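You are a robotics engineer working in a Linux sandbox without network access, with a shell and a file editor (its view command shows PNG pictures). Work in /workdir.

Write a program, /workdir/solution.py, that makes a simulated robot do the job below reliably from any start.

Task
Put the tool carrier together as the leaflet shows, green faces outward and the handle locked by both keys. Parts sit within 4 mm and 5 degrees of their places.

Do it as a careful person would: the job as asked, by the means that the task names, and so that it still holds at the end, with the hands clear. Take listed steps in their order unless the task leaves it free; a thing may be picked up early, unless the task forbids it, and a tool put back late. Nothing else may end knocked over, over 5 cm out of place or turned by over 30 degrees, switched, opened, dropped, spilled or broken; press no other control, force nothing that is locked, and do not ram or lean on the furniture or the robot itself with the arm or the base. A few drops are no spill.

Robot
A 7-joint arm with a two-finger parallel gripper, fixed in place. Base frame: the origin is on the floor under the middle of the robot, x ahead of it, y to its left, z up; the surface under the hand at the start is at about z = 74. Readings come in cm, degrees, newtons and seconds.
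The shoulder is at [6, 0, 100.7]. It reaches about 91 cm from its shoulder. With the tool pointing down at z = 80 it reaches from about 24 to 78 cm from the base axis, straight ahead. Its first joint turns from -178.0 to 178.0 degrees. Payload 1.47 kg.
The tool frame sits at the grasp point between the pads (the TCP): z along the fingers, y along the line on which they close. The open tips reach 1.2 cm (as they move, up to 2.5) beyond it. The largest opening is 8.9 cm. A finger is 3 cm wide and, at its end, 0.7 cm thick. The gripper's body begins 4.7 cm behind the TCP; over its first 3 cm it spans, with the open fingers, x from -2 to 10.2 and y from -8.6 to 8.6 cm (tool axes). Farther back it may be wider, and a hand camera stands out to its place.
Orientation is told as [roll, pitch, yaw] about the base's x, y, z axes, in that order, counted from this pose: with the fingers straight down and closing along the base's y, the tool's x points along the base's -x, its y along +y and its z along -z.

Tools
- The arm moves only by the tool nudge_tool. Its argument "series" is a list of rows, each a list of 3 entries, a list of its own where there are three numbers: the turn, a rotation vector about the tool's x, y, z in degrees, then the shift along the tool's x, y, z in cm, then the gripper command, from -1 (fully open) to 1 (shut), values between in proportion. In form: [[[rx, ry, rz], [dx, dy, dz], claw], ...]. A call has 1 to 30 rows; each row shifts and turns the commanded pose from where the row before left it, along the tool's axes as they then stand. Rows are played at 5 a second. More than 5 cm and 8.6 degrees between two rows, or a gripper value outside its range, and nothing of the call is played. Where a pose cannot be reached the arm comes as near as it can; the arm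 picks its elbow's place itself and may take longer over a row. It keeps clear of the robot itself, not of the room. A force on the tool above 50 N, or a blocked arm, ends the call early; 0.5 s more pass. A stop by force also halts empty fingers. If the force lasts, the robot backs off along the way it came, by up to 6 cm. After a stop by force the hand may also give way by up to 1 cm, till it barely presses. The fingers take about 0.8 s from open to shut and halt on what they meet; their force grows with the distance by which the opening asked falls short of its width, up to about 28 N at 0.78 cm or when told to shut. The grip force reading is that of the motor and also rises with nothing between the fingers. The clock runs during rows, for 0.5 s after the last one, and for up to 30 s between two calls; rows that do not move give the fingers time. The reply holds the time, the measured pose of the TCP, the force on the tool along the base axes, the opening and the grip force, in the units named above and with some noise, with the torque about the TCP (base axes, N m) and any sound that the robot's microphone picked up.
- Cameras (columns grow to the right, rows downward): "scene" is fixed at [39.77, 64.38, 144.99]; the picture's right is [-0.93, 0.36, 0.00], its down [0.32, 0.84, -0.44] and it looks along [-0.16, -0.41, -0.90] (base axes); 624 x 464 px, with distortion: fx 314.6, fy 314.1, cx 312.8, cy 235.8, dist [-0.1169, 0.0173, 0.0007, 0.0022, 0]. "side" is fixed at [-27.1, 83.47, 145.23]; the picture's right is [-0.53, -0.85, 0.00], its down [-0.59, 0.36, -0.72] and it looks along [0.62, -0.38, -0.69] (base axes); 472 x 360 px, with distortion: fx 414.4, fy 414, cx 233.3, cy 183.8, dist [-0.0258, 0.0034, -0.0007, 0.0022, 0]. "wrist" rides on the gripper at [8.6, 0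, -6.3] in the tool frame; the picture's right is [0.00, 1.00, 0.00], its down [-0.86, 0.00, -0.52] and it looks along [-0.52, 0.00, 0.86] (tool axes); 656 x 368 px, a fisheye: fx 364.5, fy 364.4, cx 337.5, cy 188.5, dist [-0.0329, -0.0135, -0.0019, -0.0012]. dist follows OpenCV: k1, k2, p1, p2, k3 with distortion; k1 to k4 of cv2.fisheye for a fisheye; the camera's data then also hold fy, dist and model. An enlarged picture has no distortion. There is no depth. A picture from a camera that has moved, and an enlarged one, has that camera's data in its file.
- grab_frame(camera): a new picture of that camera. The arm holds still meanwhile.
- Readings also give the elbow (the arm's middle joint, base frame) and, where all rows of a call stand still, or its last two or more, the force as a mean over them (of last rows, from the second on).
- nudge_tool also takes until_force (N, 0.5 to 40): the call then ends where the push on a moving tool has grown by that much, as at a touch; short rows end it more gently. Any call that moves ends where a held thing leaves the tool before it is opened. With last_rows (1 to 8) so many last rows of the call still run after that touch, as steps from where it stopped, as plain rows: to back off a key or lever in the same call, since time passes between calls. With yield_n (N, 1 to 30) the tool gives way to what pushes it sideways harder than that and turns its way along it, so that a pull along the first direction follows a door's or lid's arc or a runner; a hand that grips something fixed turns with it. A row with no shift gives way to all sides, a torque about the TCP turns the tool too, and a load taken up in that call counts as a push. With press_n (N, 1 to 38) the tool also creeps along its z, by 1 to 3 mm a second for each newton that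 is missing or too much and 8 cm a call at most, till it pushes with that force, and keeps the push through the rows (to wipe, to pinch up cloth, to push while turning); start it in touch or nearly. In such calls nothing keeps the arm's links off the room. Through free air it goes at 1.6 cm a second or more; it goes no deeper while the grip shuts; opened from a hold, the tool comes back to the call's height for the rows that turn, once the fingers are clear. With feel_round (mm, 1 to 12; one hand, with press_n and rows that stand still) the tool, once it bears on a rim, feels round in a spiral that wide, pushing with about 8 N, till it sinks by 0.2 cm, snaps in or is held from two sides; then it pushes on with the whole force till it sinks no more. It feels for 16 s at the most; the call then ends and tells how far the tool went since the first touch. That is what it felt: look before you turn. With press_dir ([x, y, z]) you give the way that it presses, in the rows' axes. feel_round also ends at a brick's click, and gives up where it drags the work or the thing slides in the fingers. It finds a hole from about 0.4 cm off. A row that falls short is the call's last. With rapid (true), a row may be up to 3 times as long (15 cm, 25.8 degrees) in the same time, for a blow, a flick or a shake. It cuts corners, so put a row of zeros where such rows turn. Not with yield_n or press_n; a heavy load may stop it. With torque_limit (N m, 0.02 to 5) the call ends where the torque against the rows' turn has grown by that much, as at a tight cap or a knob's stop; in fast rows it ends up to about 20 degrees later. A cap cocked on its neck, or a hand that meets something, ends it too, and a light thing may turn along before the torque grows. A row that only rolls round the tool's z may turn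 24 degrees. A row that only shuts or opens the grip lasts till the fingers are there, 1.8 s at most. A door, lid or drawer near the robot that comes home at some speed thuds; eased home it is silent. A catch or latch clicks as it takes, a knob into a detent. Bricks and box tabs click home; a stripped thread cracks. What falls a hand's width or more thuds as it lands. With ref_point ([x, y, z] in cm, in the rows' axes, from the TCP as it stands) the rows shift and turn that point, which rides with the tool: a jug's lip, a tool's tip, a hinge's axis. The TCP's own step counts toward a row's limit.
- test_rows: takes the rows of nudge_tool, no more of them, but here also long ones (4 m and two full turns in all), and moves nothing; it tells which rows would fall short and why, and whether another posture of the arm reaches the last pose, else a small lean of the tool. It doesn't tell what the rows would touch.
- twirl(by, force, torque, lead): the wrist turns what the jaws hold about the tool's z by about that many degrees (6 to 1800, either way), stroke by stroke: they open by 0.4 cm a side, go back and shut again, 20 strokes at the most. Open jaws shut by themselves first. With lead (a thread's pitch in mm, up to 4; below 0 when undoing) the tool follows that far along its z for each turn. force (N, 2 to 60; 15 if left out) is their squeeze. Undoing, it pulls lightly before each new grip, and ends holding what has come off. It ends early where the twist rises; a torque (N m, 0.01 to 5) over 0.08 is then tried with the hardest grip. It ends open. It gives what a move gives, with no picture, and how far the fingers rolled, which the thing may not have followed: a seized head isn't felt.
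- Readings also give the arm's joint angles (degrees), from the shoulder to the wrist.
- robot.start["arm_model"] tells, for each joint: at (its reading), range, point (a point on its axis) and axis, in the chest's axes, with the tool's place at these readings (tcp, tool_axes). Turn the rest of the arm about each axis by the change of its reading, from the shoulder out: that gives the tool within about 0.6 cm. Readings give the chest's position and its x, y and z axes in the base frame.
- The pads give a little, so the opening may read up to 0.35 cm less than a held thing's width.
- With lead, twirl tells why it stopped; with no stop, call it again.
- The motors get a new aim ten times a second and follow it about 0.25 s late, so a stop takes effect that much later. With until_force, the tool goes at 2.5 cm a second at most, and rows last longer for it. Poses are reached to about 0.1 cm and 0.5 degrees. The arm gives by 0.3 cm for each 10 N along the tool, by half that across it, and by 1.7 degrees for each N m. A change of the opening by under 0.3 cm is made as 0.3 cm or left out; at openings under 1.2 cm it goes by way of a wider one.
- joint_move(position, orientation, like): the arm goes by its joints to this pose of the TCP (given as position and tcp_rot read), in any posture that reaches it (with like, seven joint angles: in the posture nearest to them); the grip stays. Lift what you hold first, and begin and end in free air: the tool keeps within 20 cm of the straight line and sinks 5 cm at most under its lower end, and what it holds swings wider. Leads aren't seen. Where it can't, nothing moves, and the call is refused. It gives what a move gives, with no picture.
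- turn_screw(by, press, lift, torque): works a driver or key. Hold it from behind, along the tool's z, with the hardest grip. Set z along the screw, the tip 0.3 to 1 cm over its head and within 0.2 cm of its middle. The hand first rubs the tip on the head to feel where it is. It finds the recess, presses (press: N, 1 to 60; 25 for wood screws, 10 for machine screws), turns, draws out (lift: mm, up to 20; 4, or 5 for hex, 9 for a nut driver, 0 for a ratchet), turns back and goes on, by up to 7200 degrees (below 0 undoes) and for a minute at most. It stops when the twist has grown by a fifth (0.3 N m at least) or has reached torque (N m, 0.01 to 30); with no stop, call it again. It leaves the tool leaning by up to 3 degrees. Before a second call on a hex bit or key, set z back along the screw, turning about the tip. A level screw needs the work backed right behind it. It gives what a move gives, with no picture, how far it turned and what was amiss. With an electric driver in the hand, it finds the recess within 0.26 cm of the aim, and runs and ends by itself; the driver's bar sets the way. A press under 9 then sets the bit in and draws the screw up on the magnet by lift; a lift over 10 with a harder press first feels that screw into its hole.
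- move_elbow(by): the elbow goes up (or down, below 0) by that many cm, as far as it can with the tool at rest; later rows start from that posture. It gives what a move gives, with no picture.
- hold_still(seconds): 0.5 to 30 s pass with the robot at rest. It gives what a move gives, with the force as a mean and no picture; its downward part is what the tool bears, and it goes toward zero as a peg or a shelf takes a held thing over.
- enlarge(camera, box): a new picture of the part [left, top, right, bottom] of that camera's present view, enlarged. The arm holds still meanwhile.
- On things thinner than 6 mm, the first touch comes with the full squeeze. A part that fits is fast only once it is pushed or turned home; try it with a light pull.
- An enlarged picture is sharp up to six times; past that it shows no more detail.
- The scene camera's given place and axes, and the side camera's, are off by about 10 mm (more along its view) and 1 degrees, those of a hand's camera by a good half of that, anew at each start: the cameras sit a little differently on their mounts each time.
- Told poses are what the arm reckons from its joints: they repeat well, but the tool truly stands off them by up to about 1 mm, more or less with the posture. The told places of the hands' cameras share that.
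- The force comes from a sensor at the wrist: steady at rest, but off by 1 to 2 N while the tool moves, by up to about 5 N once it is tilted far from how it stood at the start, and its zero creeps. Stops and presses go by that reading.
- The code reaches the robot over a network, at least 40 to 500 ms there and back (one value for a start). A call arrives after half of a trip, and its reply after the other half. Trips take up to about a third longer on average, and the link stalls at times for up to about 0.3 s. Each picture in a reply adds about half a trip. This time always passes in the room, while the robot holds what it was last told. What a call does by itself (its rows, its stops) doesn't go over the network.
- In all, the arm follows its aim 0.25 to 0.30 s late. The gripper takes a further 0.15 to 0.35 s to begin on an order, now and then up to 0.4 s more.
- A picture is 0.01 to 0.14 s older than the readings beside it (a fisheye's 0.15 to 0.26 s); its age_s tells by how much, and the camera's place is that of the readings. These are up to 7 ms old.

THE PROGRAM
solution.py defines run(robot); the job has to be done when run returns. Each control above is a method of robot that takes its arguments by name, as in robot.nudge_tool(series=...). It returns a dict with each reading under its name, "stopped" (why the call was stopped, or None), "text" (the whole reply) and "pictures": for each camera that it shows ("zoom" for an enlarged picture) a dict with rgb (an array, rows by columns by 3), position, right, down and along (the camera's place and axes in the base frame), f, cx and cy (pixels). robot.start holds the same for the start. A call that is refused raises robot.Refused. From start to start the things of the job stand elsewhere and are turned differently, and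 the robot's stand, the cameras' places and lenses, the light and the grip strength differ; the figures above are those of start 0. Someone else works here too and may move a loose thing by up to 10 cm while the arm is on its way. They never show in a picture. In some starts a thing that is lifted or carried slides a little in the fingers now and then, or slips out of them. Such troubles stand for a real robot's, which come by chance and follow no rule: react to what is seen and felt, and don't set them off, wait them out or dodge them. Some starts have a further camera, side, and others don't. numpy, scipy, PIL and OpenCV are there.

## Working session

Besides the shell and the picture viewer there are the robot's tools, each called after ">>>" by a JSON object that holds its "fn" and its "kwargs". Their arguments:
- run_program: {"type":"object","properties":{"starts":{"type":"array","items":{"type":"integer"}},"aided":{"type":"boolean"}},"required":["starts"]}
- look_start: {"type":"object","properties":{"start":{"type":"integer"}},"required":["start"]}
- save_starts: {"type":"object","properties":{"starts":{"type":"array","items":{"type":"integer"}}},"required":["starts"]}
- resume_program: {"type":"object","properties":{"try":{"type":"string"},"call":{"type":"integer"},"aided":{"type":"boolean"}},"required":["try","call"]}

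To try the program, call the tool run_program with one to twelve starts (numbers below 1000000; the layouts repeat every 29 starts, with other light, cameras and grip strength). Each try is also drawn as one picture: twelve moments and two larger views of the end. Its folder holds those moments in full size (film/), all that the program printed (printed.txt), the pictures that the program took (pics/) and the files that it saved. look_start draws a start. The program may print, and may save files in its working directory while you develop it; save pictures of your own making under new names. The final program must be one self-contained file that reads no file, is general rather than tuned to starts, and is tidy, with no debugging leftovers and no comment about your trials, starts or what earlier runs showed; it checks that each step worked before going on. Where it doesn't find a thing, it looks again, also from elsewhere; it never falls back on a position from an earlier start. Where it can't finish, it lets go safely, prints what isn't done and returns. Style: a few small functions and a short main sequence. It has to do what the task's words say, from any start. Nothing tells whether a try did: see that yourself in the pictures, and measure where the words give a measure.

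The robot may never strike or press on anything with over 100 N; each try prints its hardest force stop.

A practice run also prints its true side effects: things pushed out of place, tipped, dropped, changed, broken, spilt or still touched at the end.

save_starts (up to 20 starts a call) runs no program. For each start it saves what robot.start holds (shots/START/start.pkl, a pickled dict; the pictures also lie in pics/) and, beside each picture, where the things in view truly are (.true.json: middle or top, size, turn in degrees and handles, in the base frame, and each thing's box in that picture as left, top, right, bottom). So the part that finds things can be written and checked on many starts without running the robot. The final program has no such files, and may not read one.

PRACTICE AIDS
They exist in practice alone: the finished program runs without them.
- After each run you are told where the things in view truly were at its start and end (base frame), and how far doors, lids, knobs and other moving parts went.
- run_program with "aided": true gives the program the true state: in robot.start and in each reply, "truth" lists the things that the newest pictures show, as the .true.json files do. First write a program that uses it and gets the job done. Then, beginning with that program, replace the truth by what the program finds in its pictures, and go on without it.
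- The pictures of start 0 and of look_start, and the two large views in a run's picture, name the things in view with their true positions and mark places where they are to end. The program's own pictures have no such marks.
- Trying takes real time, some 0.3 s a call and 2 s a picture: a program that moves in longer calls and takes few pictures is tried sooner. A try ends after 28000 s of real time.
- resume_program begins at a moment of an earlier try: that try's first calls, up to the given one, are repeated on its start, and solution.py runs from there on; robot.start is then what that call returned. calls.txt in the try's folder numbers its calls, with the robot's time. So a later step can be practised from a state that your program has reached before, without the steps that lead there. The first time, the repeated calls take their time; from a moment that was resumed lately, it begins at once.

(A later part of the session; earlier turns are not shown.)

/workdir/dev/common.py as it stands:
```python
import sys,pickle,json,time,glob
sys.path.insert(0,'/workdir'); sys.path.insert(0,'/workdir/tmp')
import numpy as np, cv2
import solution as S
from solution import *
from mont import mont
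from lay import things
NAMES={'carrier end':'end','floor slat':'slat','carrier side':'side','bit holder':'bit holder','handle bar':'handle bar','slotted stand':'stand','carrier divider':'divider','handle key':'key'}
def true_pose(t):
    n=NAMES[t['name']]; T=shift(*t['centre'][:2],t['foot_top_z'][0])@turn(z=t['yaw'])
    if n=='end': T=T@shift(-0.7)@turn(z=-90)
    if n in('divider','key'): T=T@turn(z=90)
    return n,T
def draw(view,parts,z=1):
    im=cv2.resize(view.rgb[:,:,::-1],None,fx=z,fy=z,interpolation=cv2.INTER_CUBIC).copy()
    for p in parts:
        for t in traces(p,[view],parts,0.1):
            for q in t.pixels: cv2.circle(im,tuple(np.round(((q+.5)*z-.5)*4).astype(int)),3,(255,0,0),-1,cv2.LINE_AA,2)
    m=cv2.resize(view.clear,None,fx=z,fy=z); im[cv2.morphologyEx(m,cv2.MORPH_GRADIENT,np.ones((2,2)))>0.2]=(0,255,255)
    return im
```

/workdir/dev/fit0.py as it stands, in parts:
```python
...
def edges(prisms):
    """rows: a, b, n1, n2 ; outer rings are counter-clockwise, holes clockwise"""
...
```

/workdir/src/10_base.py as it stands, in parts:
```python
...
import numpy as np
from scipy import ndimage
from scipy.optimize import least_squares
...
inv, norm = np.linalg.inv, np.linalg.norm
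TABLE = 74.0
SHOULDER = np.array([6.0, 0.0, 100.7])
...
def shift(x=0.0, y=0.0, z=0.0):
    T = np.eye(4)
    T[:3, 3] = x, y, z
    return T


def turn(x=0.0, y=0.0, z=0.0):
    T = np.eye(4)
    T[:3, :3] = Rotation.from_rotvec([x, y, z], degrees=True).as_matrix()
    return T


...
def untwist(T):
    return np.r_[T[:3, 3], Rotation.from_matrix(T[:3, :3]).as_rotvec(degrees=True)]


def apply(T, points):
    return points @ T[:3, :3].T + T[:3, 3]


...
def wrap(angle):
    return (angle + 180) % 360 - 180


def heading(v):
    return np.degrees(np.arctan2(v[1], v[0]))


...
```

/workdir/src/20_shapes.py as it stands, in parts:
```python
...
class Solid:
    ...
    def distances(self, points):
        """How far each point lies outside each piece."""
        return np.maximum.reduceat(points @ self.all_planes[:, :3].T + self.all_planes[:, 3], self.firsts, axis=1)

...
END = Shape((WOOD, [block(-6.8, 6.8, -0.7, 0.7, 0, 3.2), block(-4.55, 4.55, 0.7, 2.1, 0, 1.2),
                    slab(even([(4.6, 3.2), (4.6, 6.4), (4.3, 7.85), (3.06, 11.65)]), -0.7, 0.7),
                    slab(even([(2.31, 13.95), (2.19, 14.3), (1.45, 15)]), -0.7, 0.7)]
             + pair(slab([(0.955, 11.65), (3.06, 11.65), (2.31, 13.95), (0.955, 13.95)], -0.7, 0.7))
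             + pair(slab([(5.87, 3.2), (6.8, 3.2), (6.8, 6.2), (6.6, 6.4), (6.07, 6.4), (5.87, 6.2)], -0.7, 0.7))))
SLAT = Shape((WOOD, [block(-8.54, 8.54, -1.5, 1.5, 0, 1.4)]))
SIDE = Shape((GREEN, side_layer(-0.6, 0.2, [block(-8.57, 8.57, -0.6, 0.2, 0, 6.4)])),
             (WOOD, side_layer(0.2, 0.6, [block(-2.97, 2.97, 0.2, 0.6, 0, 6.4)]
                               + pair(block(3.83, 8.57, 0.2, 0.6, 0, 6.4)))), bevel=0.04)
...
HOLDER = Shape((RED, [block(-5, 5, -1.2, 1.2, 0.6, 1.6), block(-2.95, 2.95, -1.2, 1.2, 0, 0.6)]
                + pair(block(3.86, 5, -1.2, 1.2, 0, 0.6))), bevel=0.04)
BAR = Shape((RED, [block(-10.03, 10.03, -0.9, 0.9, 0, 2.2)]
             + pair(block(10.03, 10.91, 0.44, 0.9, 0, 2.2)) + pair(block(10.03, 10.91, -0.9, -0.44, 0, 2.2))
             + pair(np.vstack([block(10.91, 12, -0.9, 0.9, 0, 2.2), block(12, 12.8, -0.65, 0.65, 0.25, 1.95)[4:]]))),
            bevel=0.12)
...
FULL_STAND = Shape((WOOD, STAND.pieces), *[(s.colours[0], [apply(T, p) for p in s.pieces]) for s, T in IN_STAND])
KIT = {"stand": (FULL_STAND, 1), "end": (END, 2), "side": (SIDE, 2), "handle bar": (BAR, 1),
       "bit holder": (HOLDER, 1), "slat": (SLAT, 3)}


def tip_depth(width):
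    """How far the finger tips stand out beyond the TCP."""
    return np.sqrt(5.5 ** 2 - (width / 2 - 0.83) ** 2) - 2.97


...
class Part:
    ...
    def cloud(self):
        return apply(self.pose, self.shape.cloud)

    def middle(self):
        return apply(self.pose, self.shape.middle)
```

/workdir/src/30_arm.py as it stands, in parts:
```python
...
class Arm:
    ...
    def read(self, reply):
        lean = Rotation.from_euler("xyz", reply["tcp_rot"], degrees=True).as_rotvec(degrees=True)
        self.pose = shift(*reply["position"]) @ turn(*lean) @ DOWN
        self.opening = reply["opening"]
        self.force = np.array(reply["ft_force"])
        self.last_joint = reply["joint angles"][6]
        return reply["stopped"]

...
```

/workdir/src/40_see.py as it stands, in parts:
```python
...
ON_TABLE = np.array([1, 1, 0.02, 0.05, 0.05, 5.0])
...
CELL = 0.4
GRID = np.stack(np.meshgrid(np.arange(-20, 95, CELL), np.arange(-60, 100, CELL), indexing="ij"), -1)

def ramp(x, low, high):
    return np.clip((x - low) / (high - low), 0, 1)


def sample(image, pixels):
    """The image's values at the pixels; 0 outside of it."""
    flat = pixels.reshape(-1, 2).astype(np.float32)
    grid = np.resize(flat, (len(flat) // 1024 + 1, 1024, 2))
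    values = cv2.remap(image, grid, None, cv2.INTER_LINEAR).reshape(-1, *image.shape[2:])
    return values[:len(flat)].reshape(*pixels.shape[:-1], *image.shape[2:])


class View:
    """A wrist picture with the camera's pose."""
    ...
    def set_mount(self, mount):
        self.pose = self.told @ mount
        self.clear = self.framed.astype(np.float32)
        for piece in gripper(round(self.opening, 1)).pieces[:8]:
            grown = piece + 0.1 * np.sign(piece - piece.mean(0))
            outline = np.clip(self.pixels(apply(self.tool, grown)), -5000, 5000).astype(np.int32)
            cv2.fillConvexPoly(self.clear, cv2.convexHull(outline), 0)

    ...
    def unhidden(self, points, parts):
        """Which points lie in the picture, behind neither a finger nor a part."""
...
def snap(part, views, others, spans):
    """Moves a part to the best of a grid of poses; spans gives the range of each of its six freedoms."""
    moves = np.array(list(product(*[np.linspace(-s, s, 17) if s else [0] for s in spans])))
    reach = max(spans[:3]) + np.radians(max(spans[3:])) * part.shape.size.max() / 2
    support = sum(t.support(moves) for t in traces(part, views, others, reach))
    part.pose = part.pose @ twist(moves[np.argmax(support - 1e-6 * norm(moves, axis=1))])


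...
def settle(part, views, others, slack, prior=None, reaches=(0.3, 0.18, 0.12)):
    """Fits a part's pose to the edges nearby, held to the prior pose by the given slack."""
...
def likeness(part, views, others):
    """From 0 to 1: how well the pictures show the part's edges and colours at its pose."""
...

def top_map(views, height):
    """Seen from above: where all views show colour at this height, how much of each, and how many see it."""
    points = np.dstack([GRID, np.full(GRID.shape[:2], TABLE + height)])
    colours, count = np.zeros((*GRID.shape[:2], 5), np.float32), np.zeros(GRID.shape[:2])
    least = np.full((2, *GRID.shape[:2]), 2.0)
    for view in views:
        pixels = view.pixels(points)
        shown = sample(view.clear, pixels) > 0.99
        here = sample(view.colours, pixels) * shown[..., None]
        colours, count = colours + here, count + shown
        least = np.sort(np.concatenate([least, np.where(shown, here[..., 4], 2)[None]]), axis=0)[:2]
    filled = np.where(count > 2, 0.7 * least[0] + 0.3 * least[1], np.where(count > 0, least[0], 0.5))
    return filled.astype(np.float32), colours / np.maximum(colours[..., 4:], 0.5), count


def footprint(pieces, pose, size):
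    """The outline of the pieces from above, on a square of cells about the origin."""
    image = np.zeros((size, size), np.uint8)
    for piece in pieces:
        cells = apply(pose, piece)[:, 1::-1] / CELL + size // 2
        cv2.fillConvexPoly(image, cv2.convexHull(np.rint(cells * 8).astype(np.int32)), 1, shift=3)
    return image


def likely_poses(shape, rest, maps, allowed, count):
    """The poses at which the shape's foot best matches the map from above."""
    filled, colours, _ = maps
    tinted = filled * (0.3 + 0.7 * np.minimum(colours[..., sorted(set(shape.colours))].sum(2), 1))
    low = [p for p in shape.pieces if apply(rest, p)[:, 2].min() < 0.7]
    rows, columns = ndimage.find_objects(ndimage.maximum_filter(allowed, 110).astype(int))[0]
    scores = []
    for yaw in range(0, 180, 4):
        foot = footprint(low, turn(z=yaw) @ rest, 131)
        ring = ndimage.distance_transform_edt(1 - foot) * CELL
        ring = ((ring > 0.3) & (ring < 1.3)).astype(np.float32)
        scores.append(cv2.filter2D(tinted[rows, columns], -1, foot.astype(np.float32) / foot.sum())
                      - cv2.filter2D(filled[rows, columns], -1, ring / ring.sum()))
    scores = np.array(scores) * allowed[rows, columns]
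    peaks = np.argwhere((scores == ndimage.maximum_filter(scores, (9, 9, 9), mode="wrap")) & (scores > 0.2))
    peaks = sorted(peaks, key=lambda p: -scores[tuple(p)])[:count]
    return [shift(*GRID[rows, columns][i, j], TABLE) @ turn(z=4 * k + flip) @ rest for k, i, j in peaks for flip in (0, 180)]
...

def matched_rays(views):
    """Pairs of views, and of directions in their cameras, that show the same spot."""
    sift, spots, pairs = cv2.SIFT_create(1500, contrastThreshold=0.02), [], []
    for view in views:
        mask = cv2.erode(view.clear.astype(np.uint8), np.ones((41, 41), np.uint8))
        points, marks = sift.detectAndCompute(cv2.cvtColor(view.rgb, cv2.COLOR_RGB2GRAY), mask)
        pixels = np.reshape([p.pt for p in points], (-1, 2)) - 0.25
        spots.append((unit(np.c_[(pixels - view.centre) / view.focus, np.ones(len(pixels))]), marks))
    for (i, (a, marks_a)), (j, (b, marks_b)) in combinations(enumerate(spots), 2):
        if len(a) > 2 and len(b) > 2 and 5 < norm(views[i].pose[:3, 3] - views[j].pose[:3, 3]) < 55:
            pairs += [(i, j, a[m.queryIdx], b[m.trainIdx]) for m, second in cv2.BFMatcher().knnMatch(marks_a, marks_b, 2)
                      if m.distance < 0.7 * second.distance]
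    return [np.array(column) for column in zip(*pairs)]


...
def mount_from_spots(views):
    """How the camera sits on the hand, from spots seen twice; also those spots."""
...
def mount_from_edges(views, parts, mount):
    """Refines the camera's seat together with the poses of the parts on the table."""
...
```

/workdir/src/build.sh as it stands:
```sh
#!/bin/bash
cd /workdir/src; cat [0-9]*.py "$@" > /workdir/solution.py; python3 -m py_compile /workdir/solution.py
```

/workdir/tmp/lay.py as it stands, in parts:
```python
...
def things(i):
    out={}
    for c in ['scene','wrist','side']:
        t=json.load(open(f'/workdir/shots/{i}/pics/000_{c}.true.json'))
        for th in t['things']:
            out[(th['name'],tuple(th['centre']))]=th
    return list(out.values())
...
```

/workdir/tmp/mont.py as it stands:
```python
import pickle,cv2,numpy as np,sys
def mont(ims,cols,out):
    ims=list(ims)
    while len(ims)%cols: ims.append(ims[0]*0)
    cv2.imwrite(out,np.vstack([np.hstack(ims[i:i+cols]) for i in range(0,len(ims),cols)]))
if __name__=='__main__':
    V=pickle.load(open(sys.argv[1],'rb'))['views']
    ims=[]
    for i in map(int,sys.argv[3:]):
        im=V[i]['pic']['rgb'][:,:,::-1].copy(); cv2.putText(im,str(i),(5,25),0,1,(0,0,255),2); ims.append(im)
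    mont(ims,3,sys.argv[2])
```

```bash
cd /workdir/src && python3 - <<'EOF'
s=open('40_see.py').read()
a=s.index('def top_map('); b=s.index('def matched_rays')
s=s[:a]+'''def top_map(views, height):
    """Seen from above: where all views show colour at this height, which colour, and how many see it."""
    points = np.dstack([GRID, np.full(GRID.shape[:2], TABLE + height)])
    colours, count = np.zeros((*GRID.shape[:2], 5), np.float32), np.zeros(GRID.shape[:2])
    least = np.full((2, *GRID.shape[:2]), 2.0)
    for view in views:
        pixels = view.pixels(points)
        shown = sample(view.clear, pixels) > 0.99
        here = sample(view.colours, pixels) * shown[..., None]
        colours, count = colours + here, count + shown
        least = np.sort(np.concatenate([least, np.where(shown, here[..., 4], 2)[None]]), axis=0)[:2]
    filled = np.where(count > 2, 0.6 * least[0] + 0.4 * least[1], np.where(count > 0, least[0], 0.5))
    return filled.astype(np.float32), colours / np.maximum(colours[..., 4:], 0.5), count


def section(shape, rest, height):
    """The shape's cut at this height and a ring round it, on a square of cells."""
    steps = np.arange(-36, 37) * CELL
    points = np.stack(np.meshgrid(steps, steps, [height], indexing="ij"), -1).reshape(-1, 3)
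    outside = shape.distances(apply(inv(rest), points)).min(1).reshape(len(steps), -1)
    cut = ramp(outside, 0.2, -0.2) * (outside.min() < 0)
    apart = ndimage.distance_transform_edt(cut < 0.5) * CELL
    return cut.astype(np.float32), ((apart > 0.5) & (apart < 1.5)).astype(np.float32)


def likely_poses(shape, rest, maps, allowed):
    """The poses at which the shape's cuts match the maps from above, the best first."""
    scores, used = np.zeros((45, *GRID.shape[:2]), np.float32), 0
    for height, (filled, colours, _) in maps.items():
        cut, ring = section(shape, rest, height)
        if cut.sum() > 2:
            tinted = filled * (0.3 + 0.7 * np.minimum(colours[..., sorted(set(shape.colours))].sum(2), 1))
            used += 1
            for k, score in enumerate(scores):
                turned = cv2.getRotationMatrix2D((36, 36), 4 * k, 1)
                score += cv2.filter2D(tinted, -1, cv2.warpAffine(cut / cut.sum(), turned, cut.shape))
                score -= cv2.filter2D(filled, -1, cv2.warpAffine(ring / ring.sum(), turned, cut.shape))
    scores *= allowed / used
    peaks = np.argwhere((scores == ndimage.maximum_filter(scores, (7, 5, 5), mode="wrap")) & (scores > 0.15))
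    return [shift(*GRID[i, j], TABLE) @ turn(z=4 * k) for k, i, j in sorted(peaks, key=lambda p: -scores[tuple(p)])]


def facing_views(part, views, count=5):
    """The views that show most of the part, nearest their middle."""
    points = part.cloud()[::10]
    return sorted(views, key=lambda v: norm(v.pixels(part.middle()) - v.centre) / v.focus
                  - 2 * v.unhidden(points, []).mean())[:count]


def fitted(name, shape, pose, views, known):
    """A part near this pose on the table, and how well it matches the views."""
    part = Part(name, shape, pose)
    near = facing_views(part, views)
    snap(part, near, known, [0.9, 0.9, 0, 0, 0, 4])
    settle(part, near, known, ON_TABLE)
    return likeness(part, near, known), part


def detect(name, shape, count, views, maps, known, allowed, rest=np.eye(4)):
    """Up to count parts of this shape that the views show, apart from the known ones."""
    rated, sure = [], []
    for pose in likely_poses(shape, rest, maps, allowed)[:12 * count]:
        if len(sure) < count and not any(overlap(Part(name, shape, pose @ rest), other, 0.2) for other in known + sure):
            flips = (0, 180) if shape in (END, SIDE, FULL_STAND) else (0,)
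            rated.append(max((fitted(name, shape, pose @ turn(z=flip) @ rest, views, known + sure) for flip in flips),
                             key=lambda r: r[0]))
            if rated[-1][0] > 0.75 and not any(overlap(rated[-1][1], other) for other in known + sure):
                sure.append(rated[-1][1])
    found = []
    for score, part in sorted(rated, key=lambda r: -r[0]):
        if score > 0.55 and len(found) < count and not any(overlap(part, other) for other in known + found):
            found.append(part)
    note("detect", name, [round(r[0], 2) for r in rated])
    return found


def overlap(a, b, share=0.03):
    inside = b.shape.distances(apply(inv(b.pose), a.cloud())).min(1) < -0.05
    return inside.mean() > share or norm(a.middle() - b.middle()) < 1.5


'''+s[b:]
open('40_see.py','w').write(s)
EOF
cat > 15_note.py <<'EOF'
LOG = []


def note(*a):
    LOG.append(" ".join(np.array2string(x, precision=2, suppress_small=True) if isinstance(x, np.ndarray) else
                        "%.2f" % x if isinstance(x, (float, np.floating)) else str(x) for x in a).replace("np.float64", ""))


EOF
sed -i 's/^KIT = .*/KIT = {"slat": (SLAT, 3), "handle bar": (BAR, 1), "bit holder": (HOLDER, 1), "stand": (FULL_STAND, 1),/; s/^       "bit holder": (HOLDER, 1), "slat": (SLAT, 3)}/       "side": (SIDE, 2), "end": (END, 2)}/' 20_shapes.py
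./build.sh; cd ../dev; cat > t_det.py <<'EOF'
from common import *
for f in sys.argv[1:]:
    s=int(f.split('start')[1])%29
    V=pickle.load(open(f'../runs/{f}/views.pkl','rb'))['views']
    t0=time.time(); S.LOG.clear()
    views=[View(v['pic'],v['opening'],np.eye(4)) for v in V]
    mount,spots=mount_from_spots(views); m0=untwist(mount)
    for v in views: v.set_mount(mount)
    t1=time.time()
    maps={h:top_map(views,h) for h in (0.6,2.9,5.5,10.5)}; parts=[]
    allowed=(maps[0.6][2]>1)&(norm(GRID-SHOULDER[:2],axis=2)<88)
    for name,(shape,count) in KIT.items(): parts+=detect(name,shape,count,views,maps,parts,allowed)
    t2=time.time()
    mount=mount_from_edges(views,parts,mount)
    print(f,'spots',len(spots),m0.round(2),'edges',untwist(mount).round(2),'t',round(t1-t0),round(t2-t1),round(time.time()-t2))
    tr=[true_pose(t) for t in things(s) if t['name'] in NAMES]
    o=[]
    for p in parts:
        c=[(norm(T[:3,3]-p.pose[:3,3]),wrap(heading(T[:,0])-heading(p.pose[:,0]))) for n,T in tr if n==p.name] or [(9,9)]
        e=min(c); o.append('%.2f/%.0f'%(e[0],e[1] if p.name in('end','side','stand') else wrap(2*e[1])/2))
    print('   ',len(parts),' '.join(o),flush=True); print('   ',' '.join(S.LOG).replace('detect','').replace('(','').replace(')','').replace('0.','.'))
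    m=maps[0.6]
    im=(np.dstack([m[0]*m[1][...,k] for k in (0,1,2)])*.6+m[0][...,None]*.4)*255
    im=im.astype(np.uint8).copy()
    for q in spots:
        if q[2]>75.5: cv2.circle(im,(int((q[1]+60)/CELL),int((q[0]+20)/CELL)),1,(0,255,255) if q[2]>80 else (255,0,255))
    cv2.imwrite(f'../tmp/top{s}.png',im[::-1,::-1])
    pickle.dump(dict(mount=mount,spots=spots,parts=[(p.name,p.pose) for p in parts]),open(f'../tmp/det{s}.pkl','wb'))
EOF
export OMP_NUM_THREADS=1; (python3 t_det.py 010_start{0,3,4,12} > ../tmp/a.txt 2>&1 &  python3 t_det.py 010_start{18,23,28} > ../tmp/b.txt 2>&1; wait); cat ../tmp/a.txt ../tmp/b.txt;  python3 -c "
from common import *
mont([cv2.imread(f'../tmp/top{s}.png') for s in (0,3,4,12,18,23,28)],4,'../tmp/m.png')"
```

```text
/workdir/solution.py:530: RuntimeWarning: divide by zero encountered in divide
  scores *= allowed / used
/workdir/solution.py:530: RuntimeWarning: invalid value encountered in divide
  scores *= allowed / used
/workdir/solution.py:530: RuntimeWarning: invalid value encountered in multiply
  scores *= allowed / used
010_start0 spots 1191 [-0.03  0.58  0.23 -0.39 -0.43 -0.12] edges [-0.    0.59  0.29 -0.32 -0.44 -0.08] t 3 17 1
    8 0.11/-0 0.08/-0 0.13/0 0.06/0 0.05/-0 0.11/-1 0.08/-0 0.09/0
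     slat [.85, .74, .86, .21, .32, .24, .22, .11, .25, .25, .22, .23, .42, .14, .15, .26, .15, .34, .13, .3, .4, .27, .08, .17, .2, .3, .17, .42, .19, .08, .33, .13, .35, .2, .46, .31]  handle bar [.84]  bit holder []  stand [.85]  side [.94, .87]  end [.88, .22, .22, .2, .43, .37, .12, .11, .2, .25, .19, .26, .14, .12, .15, .32, .23, .17, .25, .16, .26, .09, .22, .18]
010_start3 spots 438 [ 0.4  -0.09 -0.61 -0.42  0.43 -0.13] edges [ 0.38 -0.08 -0.54 -0.36  0.46 -0.17] t 3 15 1
    8 0.16/-0 0.16/-0 0.15/-0 0.19/-0 0.20/0 0.13/0 0.19/1 0.11/-0
     slat [.8, .81, .88]  handle bar [.22, .14, .21, .15, .27, .16, .06, .06, .09, .08, .19, .12]  bit holder []  stand [.11, .03, .18, .2, .81]  side [.86, .12, .13, .08, .08, .07, .88]  end [.86, .19, .23, .22, .17, .92]
010_start4 spots 837 [-0.21 -0.26 -0.13  0.16  0.35 -0.13] edges [-0.16 -0.32 -0.16  0.09  0.29 -0.13] t 3 12 1
    9 0.06/-0 0.10/-0 0.07/-0 0.19/-0 0.14/-0 0.14/0 0.13/-0 0.17/0 0.06/0
     slat [.84, .83, .88]  handle bar [.85]  bit holder []  stand [.18, .04, .76]  side [.87, .87]  end [.85, .88]
010_start12 spots 860 [ 0.15 -0.35  0.98 -0.39  0.04  0.18] edges [ 0.19 -0.39  0.94 -0.44  0.01  0.21] t 2 15 1
    8 0.08/0 0.02/-0 0.02/0 0.05/0 0.07/0 0.07/-0 0.05/-0 0.13/0
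     slat [.79, .9, .86]  handle bar [.78]  bit holder []  stand [.88]  side [.88, .92]  end [.87, .4, .38, .17, .14, .19, .25, .16, .14, .19, .14, .21, .21, .3, .24, .15, .16, .34, .25, .11, .17, .31, .15, .1]
/workdir/solution.py:530: RuntimeWarning: divide by zero encountered in divide
  scores *= allowed / used
/workdir/solution.py:530: RuntimeWarning: invalid value encountered in divide
  scores *= allowed / used
/workdir/solution.py:530: RuntimeWarning: invalid value encountered in multiply
  scores *= allowed / used
010_start18 spots 2010 [ 0.15  0.39  0.91 -0.67  0.57  0.16] edges [ 0.18  0.4   1.01 -0.63  0.54  0.07] t 4 16 1
    9 0.11/1 0.08/0 0.15/0 0.11/0 0.05/0 0.09/-0 0.08/1 0.13/0 0.04/0
     slat [.85, .19, .3, .38, .41, .33, .71, .34, .59, .16, .12, .15, .18, .15, .12, .11, .26, .16, .2, .25, .31, .38, .24, .21, .42, .16, .07, .12, .42, .39, .36, .05, .34, .15, .14, .14]  handle bar [.94]  bit holder []  stand [.74, .08, .18, .08, .19, .08, .15, .17, .21, .02, .13, .11]  side [.89, .86]  end [.91, .22, .21, .26, .88]
010_start23 spots 947 [ 0.02  0.05 -0.47 -0.35 -0.   -0.16] edges [ 0.08  0.08 -0.47 -0.29 -0.06 -0.16] t 3 14 1
    9 0.13/-0 0.18/0 0.13/-0 0.10/0 0.07/0 0.12/-0 0.16/1 0.10/1 0.16/-1
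     slat [.84, .82, .87]  handle bar [.19, .83]  bit holder []  stand [.04, .14, .05, .06, .03, .07, .16, .77]  side [.86, .82]  end [.83, .91]
010_start28 spots 673 [-0.43  0.16 -0.57  0.15  0.26  0.46] edges [-0.4   0.11 -0.5   0.14  0.25  0.45] t 2 11 1
    9 0.10/0 0.10/-0 0.15/-0 0.15/0 0.09/-0 0.10/0 0.13/-0 0.15/-0 0.14/-0
     slat [.86, .82, .93]  handle bar [.87]  bit holder []  stand [.84]  side [.87, .85]  end [.89, .88]
```

View /workdir/tmp/m.png

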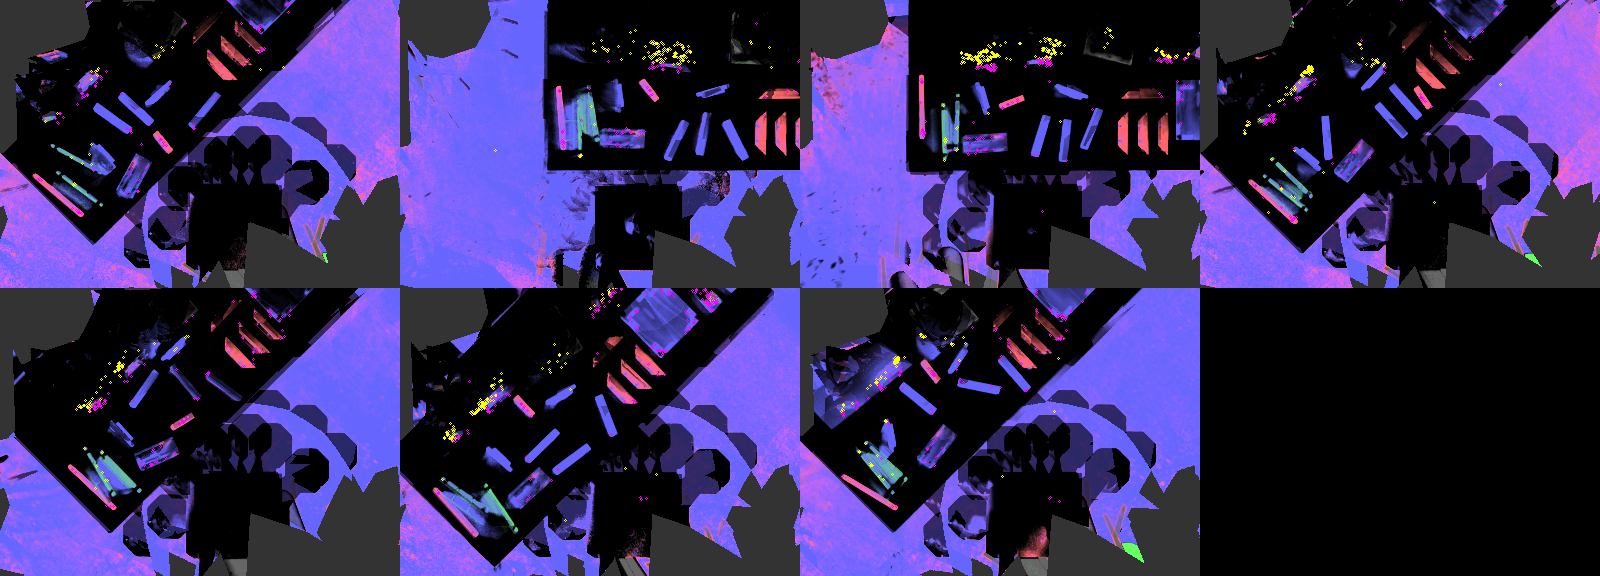

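```bash
cd /workdir/dev; cat > t_c.py <<'EOF'
from common import *
for f,name in (('010_start0','end'),('010_start12','end'),('010_start3','handle bar'),('010_start18','end'),('010_start3','side'),('010_start23','stand')):
    s=int(f.split('start')[1])%29
    V=pickle.load(open(f'../runs/{f}/views.pkl','rb'))['views']
    D=pickle.load(open(f'../tmp/det{s}.pkl','rb'))
    views=[View(v['pic'],v['opening'],D['mount']) for v in V]
    maps={h:top_map(views,h) for h in (0.7,2.9,5.5,10.5)}
    allowed=(maps[0.7][2]>1)&(norm(GRID-SHOULDER[:2],axis=2)<88)
    shape=KIT[name][0]
    C=likely_poses(shape,np.eye(4),maps,allowed)
    for n,T in [true_pose(t) for t in things(s) if t['name'] in NAMES]:
        if n!=name: continue
        o=[]
        for k,c in enumerate(C):
            d=inv(T)@c
            if norm(d[:2,3])<4: o.append((k,*d[:2,3].round(1),round(wrap(2*heading(d[:,0]))/2)))
        print(f,name,len(C),str(o[:5]).replace('np.float64',''), round(fitted(name,shape,T,views,[])[0],2))
EOF
python3 t_c.py
```

```text
010_start0 end 115 [(4, (0.3), (1.4), -11), (5, (-0.6), (1.7), 13), (22, (2.4), (-2.8), 81), (25, (-1.0), (-2.9), -31), (27, (2.9), (-2.2), -79)] 0.92
010_start0 end 115 [(0, (0.1), (0.1), 0), (81, (2.3), (1.9), 80)] 0.88
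010_start12 end 94 [(1, (-0.6), (1.2), 11), (2, (0.3), (1.5), -13), (24, (-1.6), (-1.2), -57), (55, (0.9), (-1.1), 71), (56, (0.4), (-0.5), 87)] 0.9
010_start12 end 94 [(0, (-0.1), (-0.1), -2)] 0.87
010_start3 handle bar 20 [(13, (0.2), (0.1), 0)] 0.89
010_start18 end 85 [(5, (0.1), (-0.5), 1), (9, (1.8), (0.7), -15), (20, (-2.2), (1.1), 9)] 0.88
010_start18 end 85 [(0, (0.3), (-0.1), 0)] 0.91
010_start3 side 89 [(0, (-0.1), (-0.2), -1), (1, (-3.0), (-0.1), -1), (2, (2.7), (-0.2), -1), (23, (-0.8), (3.6), 19), (30, (0.4), (3.4), -21)] 0.87
010_start3 side 89 [(7, (-0.1), (-0.3), 2), (19, (-2.9), (-0.2), 2), (22, (2.7), (0.0), 2), (34, (2.7), (0.0), -54), (42, (0.6), (-3.5), 22)] 0.86
010_start23 stand 141 [(8, (-0.1), (-0.6), 3), (58, (1.2), (1.5), -21), (92, (-2.7), (-0.9), 3), (129, (1.4), (3.4), -49)] 0.77
```

```bash
cd /workdir/src && python3 - <<'EOF'
s=open('40_see.py').read()
s=s.replace('''                score += cv2.filter2D(tinted, -1, cv2.warpAffine(cut / cut.sum(), turned, cut.shape))
                score -= cv2.filter2D(filled, -1, cv2.warpAffine(ring / ring.sum(), turned, cut.shape))
''','''                score += cv2.filter2D(tinted, -1, cv2.warpAffine(cut / cut.sum() - ring / ring.sum(), turned, cut.shape))
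''').replace('(0.3 + 0.7 * np.minimum(colours','(0.15 + 0.85 * np.minimum(colours')
s=s.replace('''    snap(part, near, known, [0.9, 0.9, 0, 0, 0, 4])
''','''    snap(part, near, known, [2, 2, 0, 0, 0, 200 / shape.size[0]])
    snap(part, near, known, [0.6, 0.6, 0, 0, 0, 3])
''').replace('rated[-1][0] > 0.75','rated[-1][0] > 0.68').replace('maximum_filter(scores, (7, 5, 5)','maximum_filter(scores, (7, 7, 7)')
s=s.replace('''    found = []
    for score, part in sorted''','''    found = []
    for score, part in sorted''')
open('40_see.py','w').write(s)
EOF
./build.sh; cd ../dev; sed -i 's/(0.6,2.9,5.5,10.5)/(0.7,2.9,5.5,10.5)/; s/maps\[0.6\]/maps[0.7]/g; s/<88)/<88)\&(norm(GRID-SHOULDER[:2],axis=2)>24)/' t_det.py
export OMP_NUM_THREADS=1; (python3 t_det.py 010_start{0,3,4,12} 008_start{1,3,5} > ../tmp/a.txt 2>&1 &  python3 t_det.py 010_start{18,23,28} 008_start{2,6,7,8,9} > ../tmp/b.txt 2>&1; wait); cat ../tmp/a.txt ../tmp/b.txt | cut -c1-260 | sed 's/spots.* t / t /'
```

```text
010_start0  t 3 10 1
    10 0.09/-0 0.11/-0 0.14/0 0.06/0 0.05/0 0.05/-0 0.11/-1 0.09/-0 0.11/-0 0.09/0
     slat [.85, .74, .85]  handle bar [.83]  bit holder [.77]  stand [.11, .85]  side [.94, .88]  end [.88, .22, .22, .21, .91]
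010_start3  t 3 13 1
    10 0.16/-0 0.16/-0 0.15/-0 0.18/-0 0.08/-0 0.19/-0 0.20/0 0.13/0 0.19/1 0.11/-0
     slat [.8, .81, .88]  handle bar [.23, .88]  bit holder [.88]  stand [.11, .13, .11, .03, .81]  side [.86, .08, .09, .15, .09, .88]  end [.86, .18, .2, .23, .15, .92]
010_start4  t 3 10 1
    10 0.06/-0 0.10/-0 0.07/-0 0.19/-0 0.06/-0 0.14/-0 0.14/0 0.13/-0 0.17/0 0.06/0
     slat [.84, .83, .88]  handle bar [.85]  bit holder [.86]  stand [.19, .19, .06, .76]  side [.87, .87]  end [.85, .88]
010_start12  t 3 9 1
    10 0.08/0 0.02/-0 0.02/0 0.05/0 0.08/0 0.07/0 0.07/-0 0.05/-0 0.08/-0 0.12/0
     slat [.9, .79, .86]  handle bar [.78]  bit holder [.85]  stand [.15, .88]  side [.88, .92]  end [.87, .9]
008_start1  t 2 13 1
    9 0.08/0 0.06/-0 0.03/0 0.11/-0 0.07/0 0.08/0 0.09/-0 0.04/1 0.06/-1
     slat [.9, .85, .88]  handle bar [.92]  bit holder [.1, .69]  stand [.16, .18, .12, .16, .06, .13, .25, .27, .15, .12, .1, .06]  side [.89, .91]  end [.91, .88]
008_start3  t 2 15 1
    9 0.15/-0 0.15/-0 0.13/-0 0.18/-0 0.10/-0 0.17/-0 0.11/0 0.18/0 0.09/-0
     slat [.86, .82, .87]  handle bar [.19, .9]  bit holder [.81]  stand [.23, .15, .08, .03, .12, .1, .21, .18, .87]  side [.91, .14, .89]  end [.9, .22, .16, .14, .23, .28, .14, .12, .2, .23, .23, .13, .2, .22, .23, .22, .23, .12, .34, .36, .15, .16, .17, .3
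008_start5  t 2 7 1
    10 0.09/0 0.12/0 0.20/0 0.12/-0 0.06/-0 0.07/-0 0.16/-0 0.09/0 0.11/0 0.14/0
     slat [.83, .81, .85]  handle bar [.74]  bit holder [.92]  stand [.85]  side [.87, .9]  end [.87, .92]
010_start18  t 4 13 1
    10 0.11/1 0.08/0 0.15/0 0.11/0 0.07/1 0.05/0 0.09/-0 0.08/1 0.13/0 0.04/0
     slat [.86, .31, .43, .32, .36, .26, .34, .16, .71, .14, .28, .15, .15, .17, .2, .59, .28, .16, .12, .17, .21, .26, .37, .15, .41, .18, .18, .11, .29, .42, .41, .18, .09, .19, .14, .17]  handle bar [.94]  bit holder [.83]  stand [.21, .2, .74]  side [.89, 
010_start23  t 3 14 1
    9 0.13/-0 0.18/0 0.13/-0 0.10/0 0.16/1 0.12/-0 0.16/1 0.10/1 0.15/-1
     slat [.84, .82, .87]  handle bar [.83]  bit holder [.81]  stand [.22, .14, .05, .05, .04, .21, .04, .18, .17, .23, .09, .09]  side [.86, .82]  end [.83, .91]
010_start28  t 2 9 1
    10 0.10/0 0.10/-0 0.15/-0 0.15/0 0.13/0 0.09/-0 0.10/0 0.13/-0 0.15/-0 0.14/-0
     slat [.86, .82, .93]  handle bar [.87]  bit holder [.79]  stand [.84]  side [.87, .85]  end [.89, .88]
008_start2  t 2 11 1
    10 0.13/0 0.18/-0 0.15/0 0.20/-0 0.15/0 0.14/-0 0.15/0 0.16/0 0.16/0 0.14/0
     slat [.88, .83, .89]  handle bar [.88]  bit holder [.88]  stand [.89]  side [.91, .91]  end [.88, .2, .24, .24, .25, .21, .13, .9]
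008_start6  t 2 11 1
    10 0.03/-0 0.04/0 0.02/-1 0.10/-0 0.03/0 9.00/9 0.06/-0 0.02/0 0.04/0 0.02/-0
     slat [.86, .83, .87]  handle bar [.9]  bit holder [.88]  stand [.13, .03, .07, .16, .83]  side [.9, .91]  end [.91, .3, .29, .15, .13, .23, .9]
008_start7  t 1 7 1
    10 0.12/-0 0.10/-0 0.12/-0 0.11/0 0.08/-0 9.00/9 0.13/0 0.09/0 0.12/-0 0.13/0
     slat [.91, .9, .84]  handle bar [.8]  bit holder [.85]  stand [.85]  side [.91, .9]  end [.9, .88]
008_start8  t 1 10 0
    10 0.13/0 0.16/0 0.06/0 0.15/0 0.18/0 9.00/9 0.14/0 0.07/0 0.08/0 0.14/1
     slat [.92, .8, .82]  handle bar [.64, .65, .08, .12, .08, .09, .22, .02, .15, .18, .17, .19]  bit holder [.85]  stand [.82]  side [.84, .04, .09, .11, .87]  end [.87, .21, .19, .14, .11, .21, .79]
008_start9  t 1 7 0
    10 0.13/0 0.11/-0 0.14/-0 0.08/1 0.05/0 0.06/0 0.14/-0 0.13/-0 0.05/0 0.07/0
     slat [.87, .88, .87]  handle bar [.8]  bit holder [.88]  stand [.87]  side [.91, .12, .12, .82]  end [.9, .89]
```

```bash
cd /workdir/src && python3 - <<'EOF'
s=open('40_see.py').read()
a=s.index('def top_map('); b=s.index('def facing_views')
s=s[:a]+'''@lru_cache(24)
def top_map(views, height):
    """Seen from above at this height: where all views show which colour, their lines, and how many see it."""
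    points = np.dstack([GRID, np.full(GRID.shape[:2], TABLE + height)]).astype(np.float32)
    colours, lines, count = np.zeros((*GRID.shape[:2], 5), np.float32), 0, 0
    least = np.full((2, *GRID.shape[:2]), 2, np.float32)
    for view in views:
        pixels = view.pixels(points)
        shown = sample(view.clear, pixels) > 0.99
        here = sample(view.colours, pixels) * shown[..., None]
        along_x, along_y = np.gradient(sample(view.smooth, pixels), axis=(0, 1))
        doubled = -((along_x + 1j * along_y) ** 2).sum(2)
        lines = lines + shown * doubled / (abs(doubled) + 0.5)
        colours, count = colours + here, count + shown
        tint = np.where(shown, here[..., 4], 2)
        least = np.minimum(least, [tint, np.maximum(least[0], tint)])
    filled = np.where(count > 2, 0.6 * least[0] + 0.4 * least[1], np.where(count > 0, least[0], 0.5))
    return filled[..., None] * colours / np.maximum(colours[..., 4:], 0.5), lines / np.maximum(count, 2), count


def stencils(shape, rest, views):
    """Pairs of a map from above and of weighted points that should lie on it where the shape is."""
    steps = np.arange(-36, 37) * CELL
    for height in (0.7, 5.5, 10.5):
        points = np.stack(np.meshgrid(steps, steps, [height], indexing="ij"), -1).reshape(-1, 3)
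        cut = shape.distances(apply(inv(rest), points)).min(1) < 0
        if cut.sum() > 20:
            ring = abs(ndimage.distance_transform_edt(~cut.reshape(len(steps), -1)).ravel() * CELL - 1.1) < 0.5
            colours = top_map(views, height)[0]
            tinted = np.minimum(colours[..., sorted(set(shape.colours))].sum(2), colours[..., 4])
            yield tinted, points, 0.2 * (cut / cut.sum() - ring / ring.sum())
    points, ways = apply(rest, shape.edges[:, 0]), shape.edges[:, 1] @ rest[:3, :3].T
    heights = points[:, 2].round(1)
    weights = (abs(ways[:, 2]) < 0.1) * np.where(heights > 0.1, 1, 0.5)
    for height in sorted(set(heights), key=lambda h: -weights[heights == h].sum())[:4]:
        yield (top_map(views, height)[1], points,
               weights * (heights == height) / weights.sum() * (ways[:, 0] - 1j * ways[:, 1]) ** 2)


def likely_poses(shape, rest, views, allowed):
    """The poses on the table at which the shape matches the maps from above, the best first."""
    yaws = np.arange(0, 360 if shape in LOPSIDED else 180, 3)
    size = GRID.shape[:2]
    sheets = [(fft.fft2(image.astype(np.complex64)), points[weights != 0], weights[weights != 0])
              for image, points, weights in stencils(shape, rest, views)]
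    scores = []
    for yaw in yaws:
        total = 0
        for spectrum, points, weights in sheets:
            kernel = np.zeros(size, np.complex64)
            phase = np.exp(-2j * np.radians(yaw)) if np.iscomplexobj(weights) else 1
            np.add.at(kernel, tuple(np.rint(-apply(turn(z=yaw), points)[:, :2] / CELL).astype(int).T), weights * phase)
            total = total + spectrum * fft.fft2(kernel)
        scores.append(fft.ifft2(total).real * allowed)
    scores = np.array(scores)
    peaks = np.argwhere((scores == ndimage.maximum_filter(scores, 5, mode="wrap")) & (scores > 0.4 * scores.max()))
    peaks = sorted(peaks, key=lambda p: -scores[tuple(p)])[:200]
    return [shift(*GRID[i, j], TABLE) @ turn(z=yaws[k]) @ rest for k, i, j in peaks]


'''+s[b:]
a=s.index('def fitted('); b=s.index('def overlap')
s=s[:a]+'''def detect(name, shape, count, views, known, allowed, rest=np.eye(4)):
    """Up to count parts of this shape that the views show, apart from the known ones."""
    rated, sure = [], []
    for pose in likely_poses(shape, rest, views, allowed):
        part = Part(name, shape, pose)
        if len(sure) == count or len(rated) > 10 * count or any(overlap(part, other, 0.15) for other in known + sure):
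            continue
        near = facing_views(part, views)
        snap(part, near, known + sure, [0.8, 0.8, 0, 0, 0, 50 / shape.size[0]])
        settle(part, near, known + sure, ON_TABLE)
        rated.append((likeness(part, near, known + sure), part))
        if rated[-1][0] > 0.72 and not any(overlap(part, other) for other in known + sure):
            sure.append(part)
    found = []
    for score, part in sorted(rated, key=lambda r: -r[0]):
        if score > 0.55 and len(found) < count and not any(overlap(part, other) for other in known + found):
            found.append(part)
    note("detect", name, [round(r[0], 2) for r in rated])
    return found


'''+s[b:]
s=s.replace('np.arange(-20, 95, CELL), np.arange(-60, 100, CELL)','np.arange(288) * CELL - 20, np.arange(400) * CELL - 60')
open('40_see.py','w').write(s)
s=open('10_base.py').read().replace('from scipy import ndimage','from scipy import fft, ndimage'); open('10_base.py','w').write(s)
s=open('20_shapes.py').read()
a=s.index('KIT = '); b=s.index('def tip_depth')
s=s[:a]+'''LOPSIDED = END, SIDE, FULL_STAND
KIT = {"side": (SIDE, 2), "end": (END, 2), "stand": (FULL_STAND, 1), "slat": (SLAT, 3), "handle bar": (BAR, 1),
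       "bit holder": (HOLDER, 1)}


'''+s[b:]
open('20_shapes.py','w').write(s)
s=open('../dev/t_det.py').read()
s=s.replace("maps={h:top_map(views,h) for h in (0.7,2.9,5.5,10.5)}; parts=[]","views=tuple(views); parts=[]; m=top_map(views,0.7)").replace('maps[0.7][2]','m[2]').replace('views,maps,parts','views,parts').replace("    m=maps[0.7]\n","").replace("np.dstack([m[0]*m[1][...,k] for k in (0,1,2)])*.6+m[0][...,None]*.4","m[0][...,:3]*.6+m[0][...,4:]*.4")
open('../dev/t_det.py','w').write(s)
EOF
./build.sh; cd ../dev; 
export OMP_NUM_THREADS=1; (python3 t_det.py 008_start{1,3,5} 010_start{0,3,4,12}  > ../tmp/a.txt 2>&1 &  python3 t_det.py 010_start{18,23,28} 008_start{2,6,7,8,9} > ../tmp/b.txt 2>&1; wait); cat ../tmp/a.txt ../tmp/b.txt | cut -c1-260 | sed 's/spots.* t / t /' | grep -v '^    10 '
```

```text
008_start1  t 1 6 0
     side [.03, .89, .91]  end [.91, .88]  stand [.87]  slat [.88, .85, .9]  handle bar [.93]  bit holder [.85]
008_start3  t 1 7 0
    9 0.11/0 0.18/0 0.09/-0 0.17/-0 0.15/-0 0.15/-0 0.13/-0 0.18/-0 0.10/-0
     side [.12, .89, .04, .91]  end [.9, .2, .2, .2, .17, .19, .12, .14, .26, .23, .22, .13, .2, .2, .24, .27, .18, .16, .12, .28, .19]  stand [.87]  slat [.87, .82, .87]  handle bar [.9]  bit holder [.81]
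008_start5  t 1 6 0
     side [.89, .07, .87]  end [.87, .92]  stand [.85]  slat [.83, .86, .85]  handle bar [.88]  bit holder [.92]
010_start0  t 2 7 0
     side [.94, .07, .87]  end [.88, .91]  stand [.85]  slat [.86, .86, .74]  handle bar [.84]  bit holder [.77]
010_start3  t 1 7 0
     side [.09, .05, .85, .86]  end [.86, .92]  stand [.82]  slat [.8, .88, .81]  handle bar [.88]  bit holder [.88]
010_start4  t 2 7 1
     side [.03, .87, .87]  end [.88, .85]  stand [.76]  slat [.83, .84, .88]  handle bar [.85]  bit holder [.85]
010_start12  t 2 7 0
     side [.92, .88]  end [.87, .9]  stand [.87]  slat [.79, .9, .86]  handle bar [.83]  bit holder [.85]
010_start18  t 2 8 0
     side [.89, .86]  end [.91, .88]  stand [.74]  slat [.85, .71, .59, .21, .1, .07, .35, .2, .04, .15, .15, .03, .14, .08, .11, .37, .26, .44, .18, .0, .22, .0, .05, .19, .08, .42, .42, .09, .0, .33, .13]  handle bar [.95]  bit holder [.83]
010_start23  t 2 7 0
     side [.81, .86]  end [.91, .83]  stand [.77]  slat [.82, .84, .87]  handle bar [.86]  bit holder [.81]
010_start28  t 1 7 0
     side [.87, .05, .85]  end [.89, .88]  stand [.84]  slat [.86, .82, .93]  handle bar [.88]  bit holder [.8]
008_start2  t 1 6 0
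     side [.06, .91, .04, .91]  end [.88, .9]  stand [.89]  slat [.89, .88, .88]  handle bar [.93]  bit holder [.88]
008_start6  t 1 6 0
     side [.9, .07, .91]  end [.91, .26, .9]  stand [.83]  slat [.86, .87, .83]  handle bar [.9]  bit holder [.88]
008_start7  t 1 6 0
     side [.9, .91]  end [.9, .88]  stand [.85]  slat [.9, .91, .84]  handle bar [.86]  bit holder [.85]
008_start8  t 1 6 0
     side [.85, .11, .84]  end [.86, .19, .22, .79]  stand [.82]  slat [.92, .82, .8]  handle bar [.77]  bit holder [.84]
008_start9  t 1 5 0
     side [.91, .82]  end [.9, .89]  stand [.87]  slat [.87, .87, .88]  handle bar [.83]  bit holder [.88]
```

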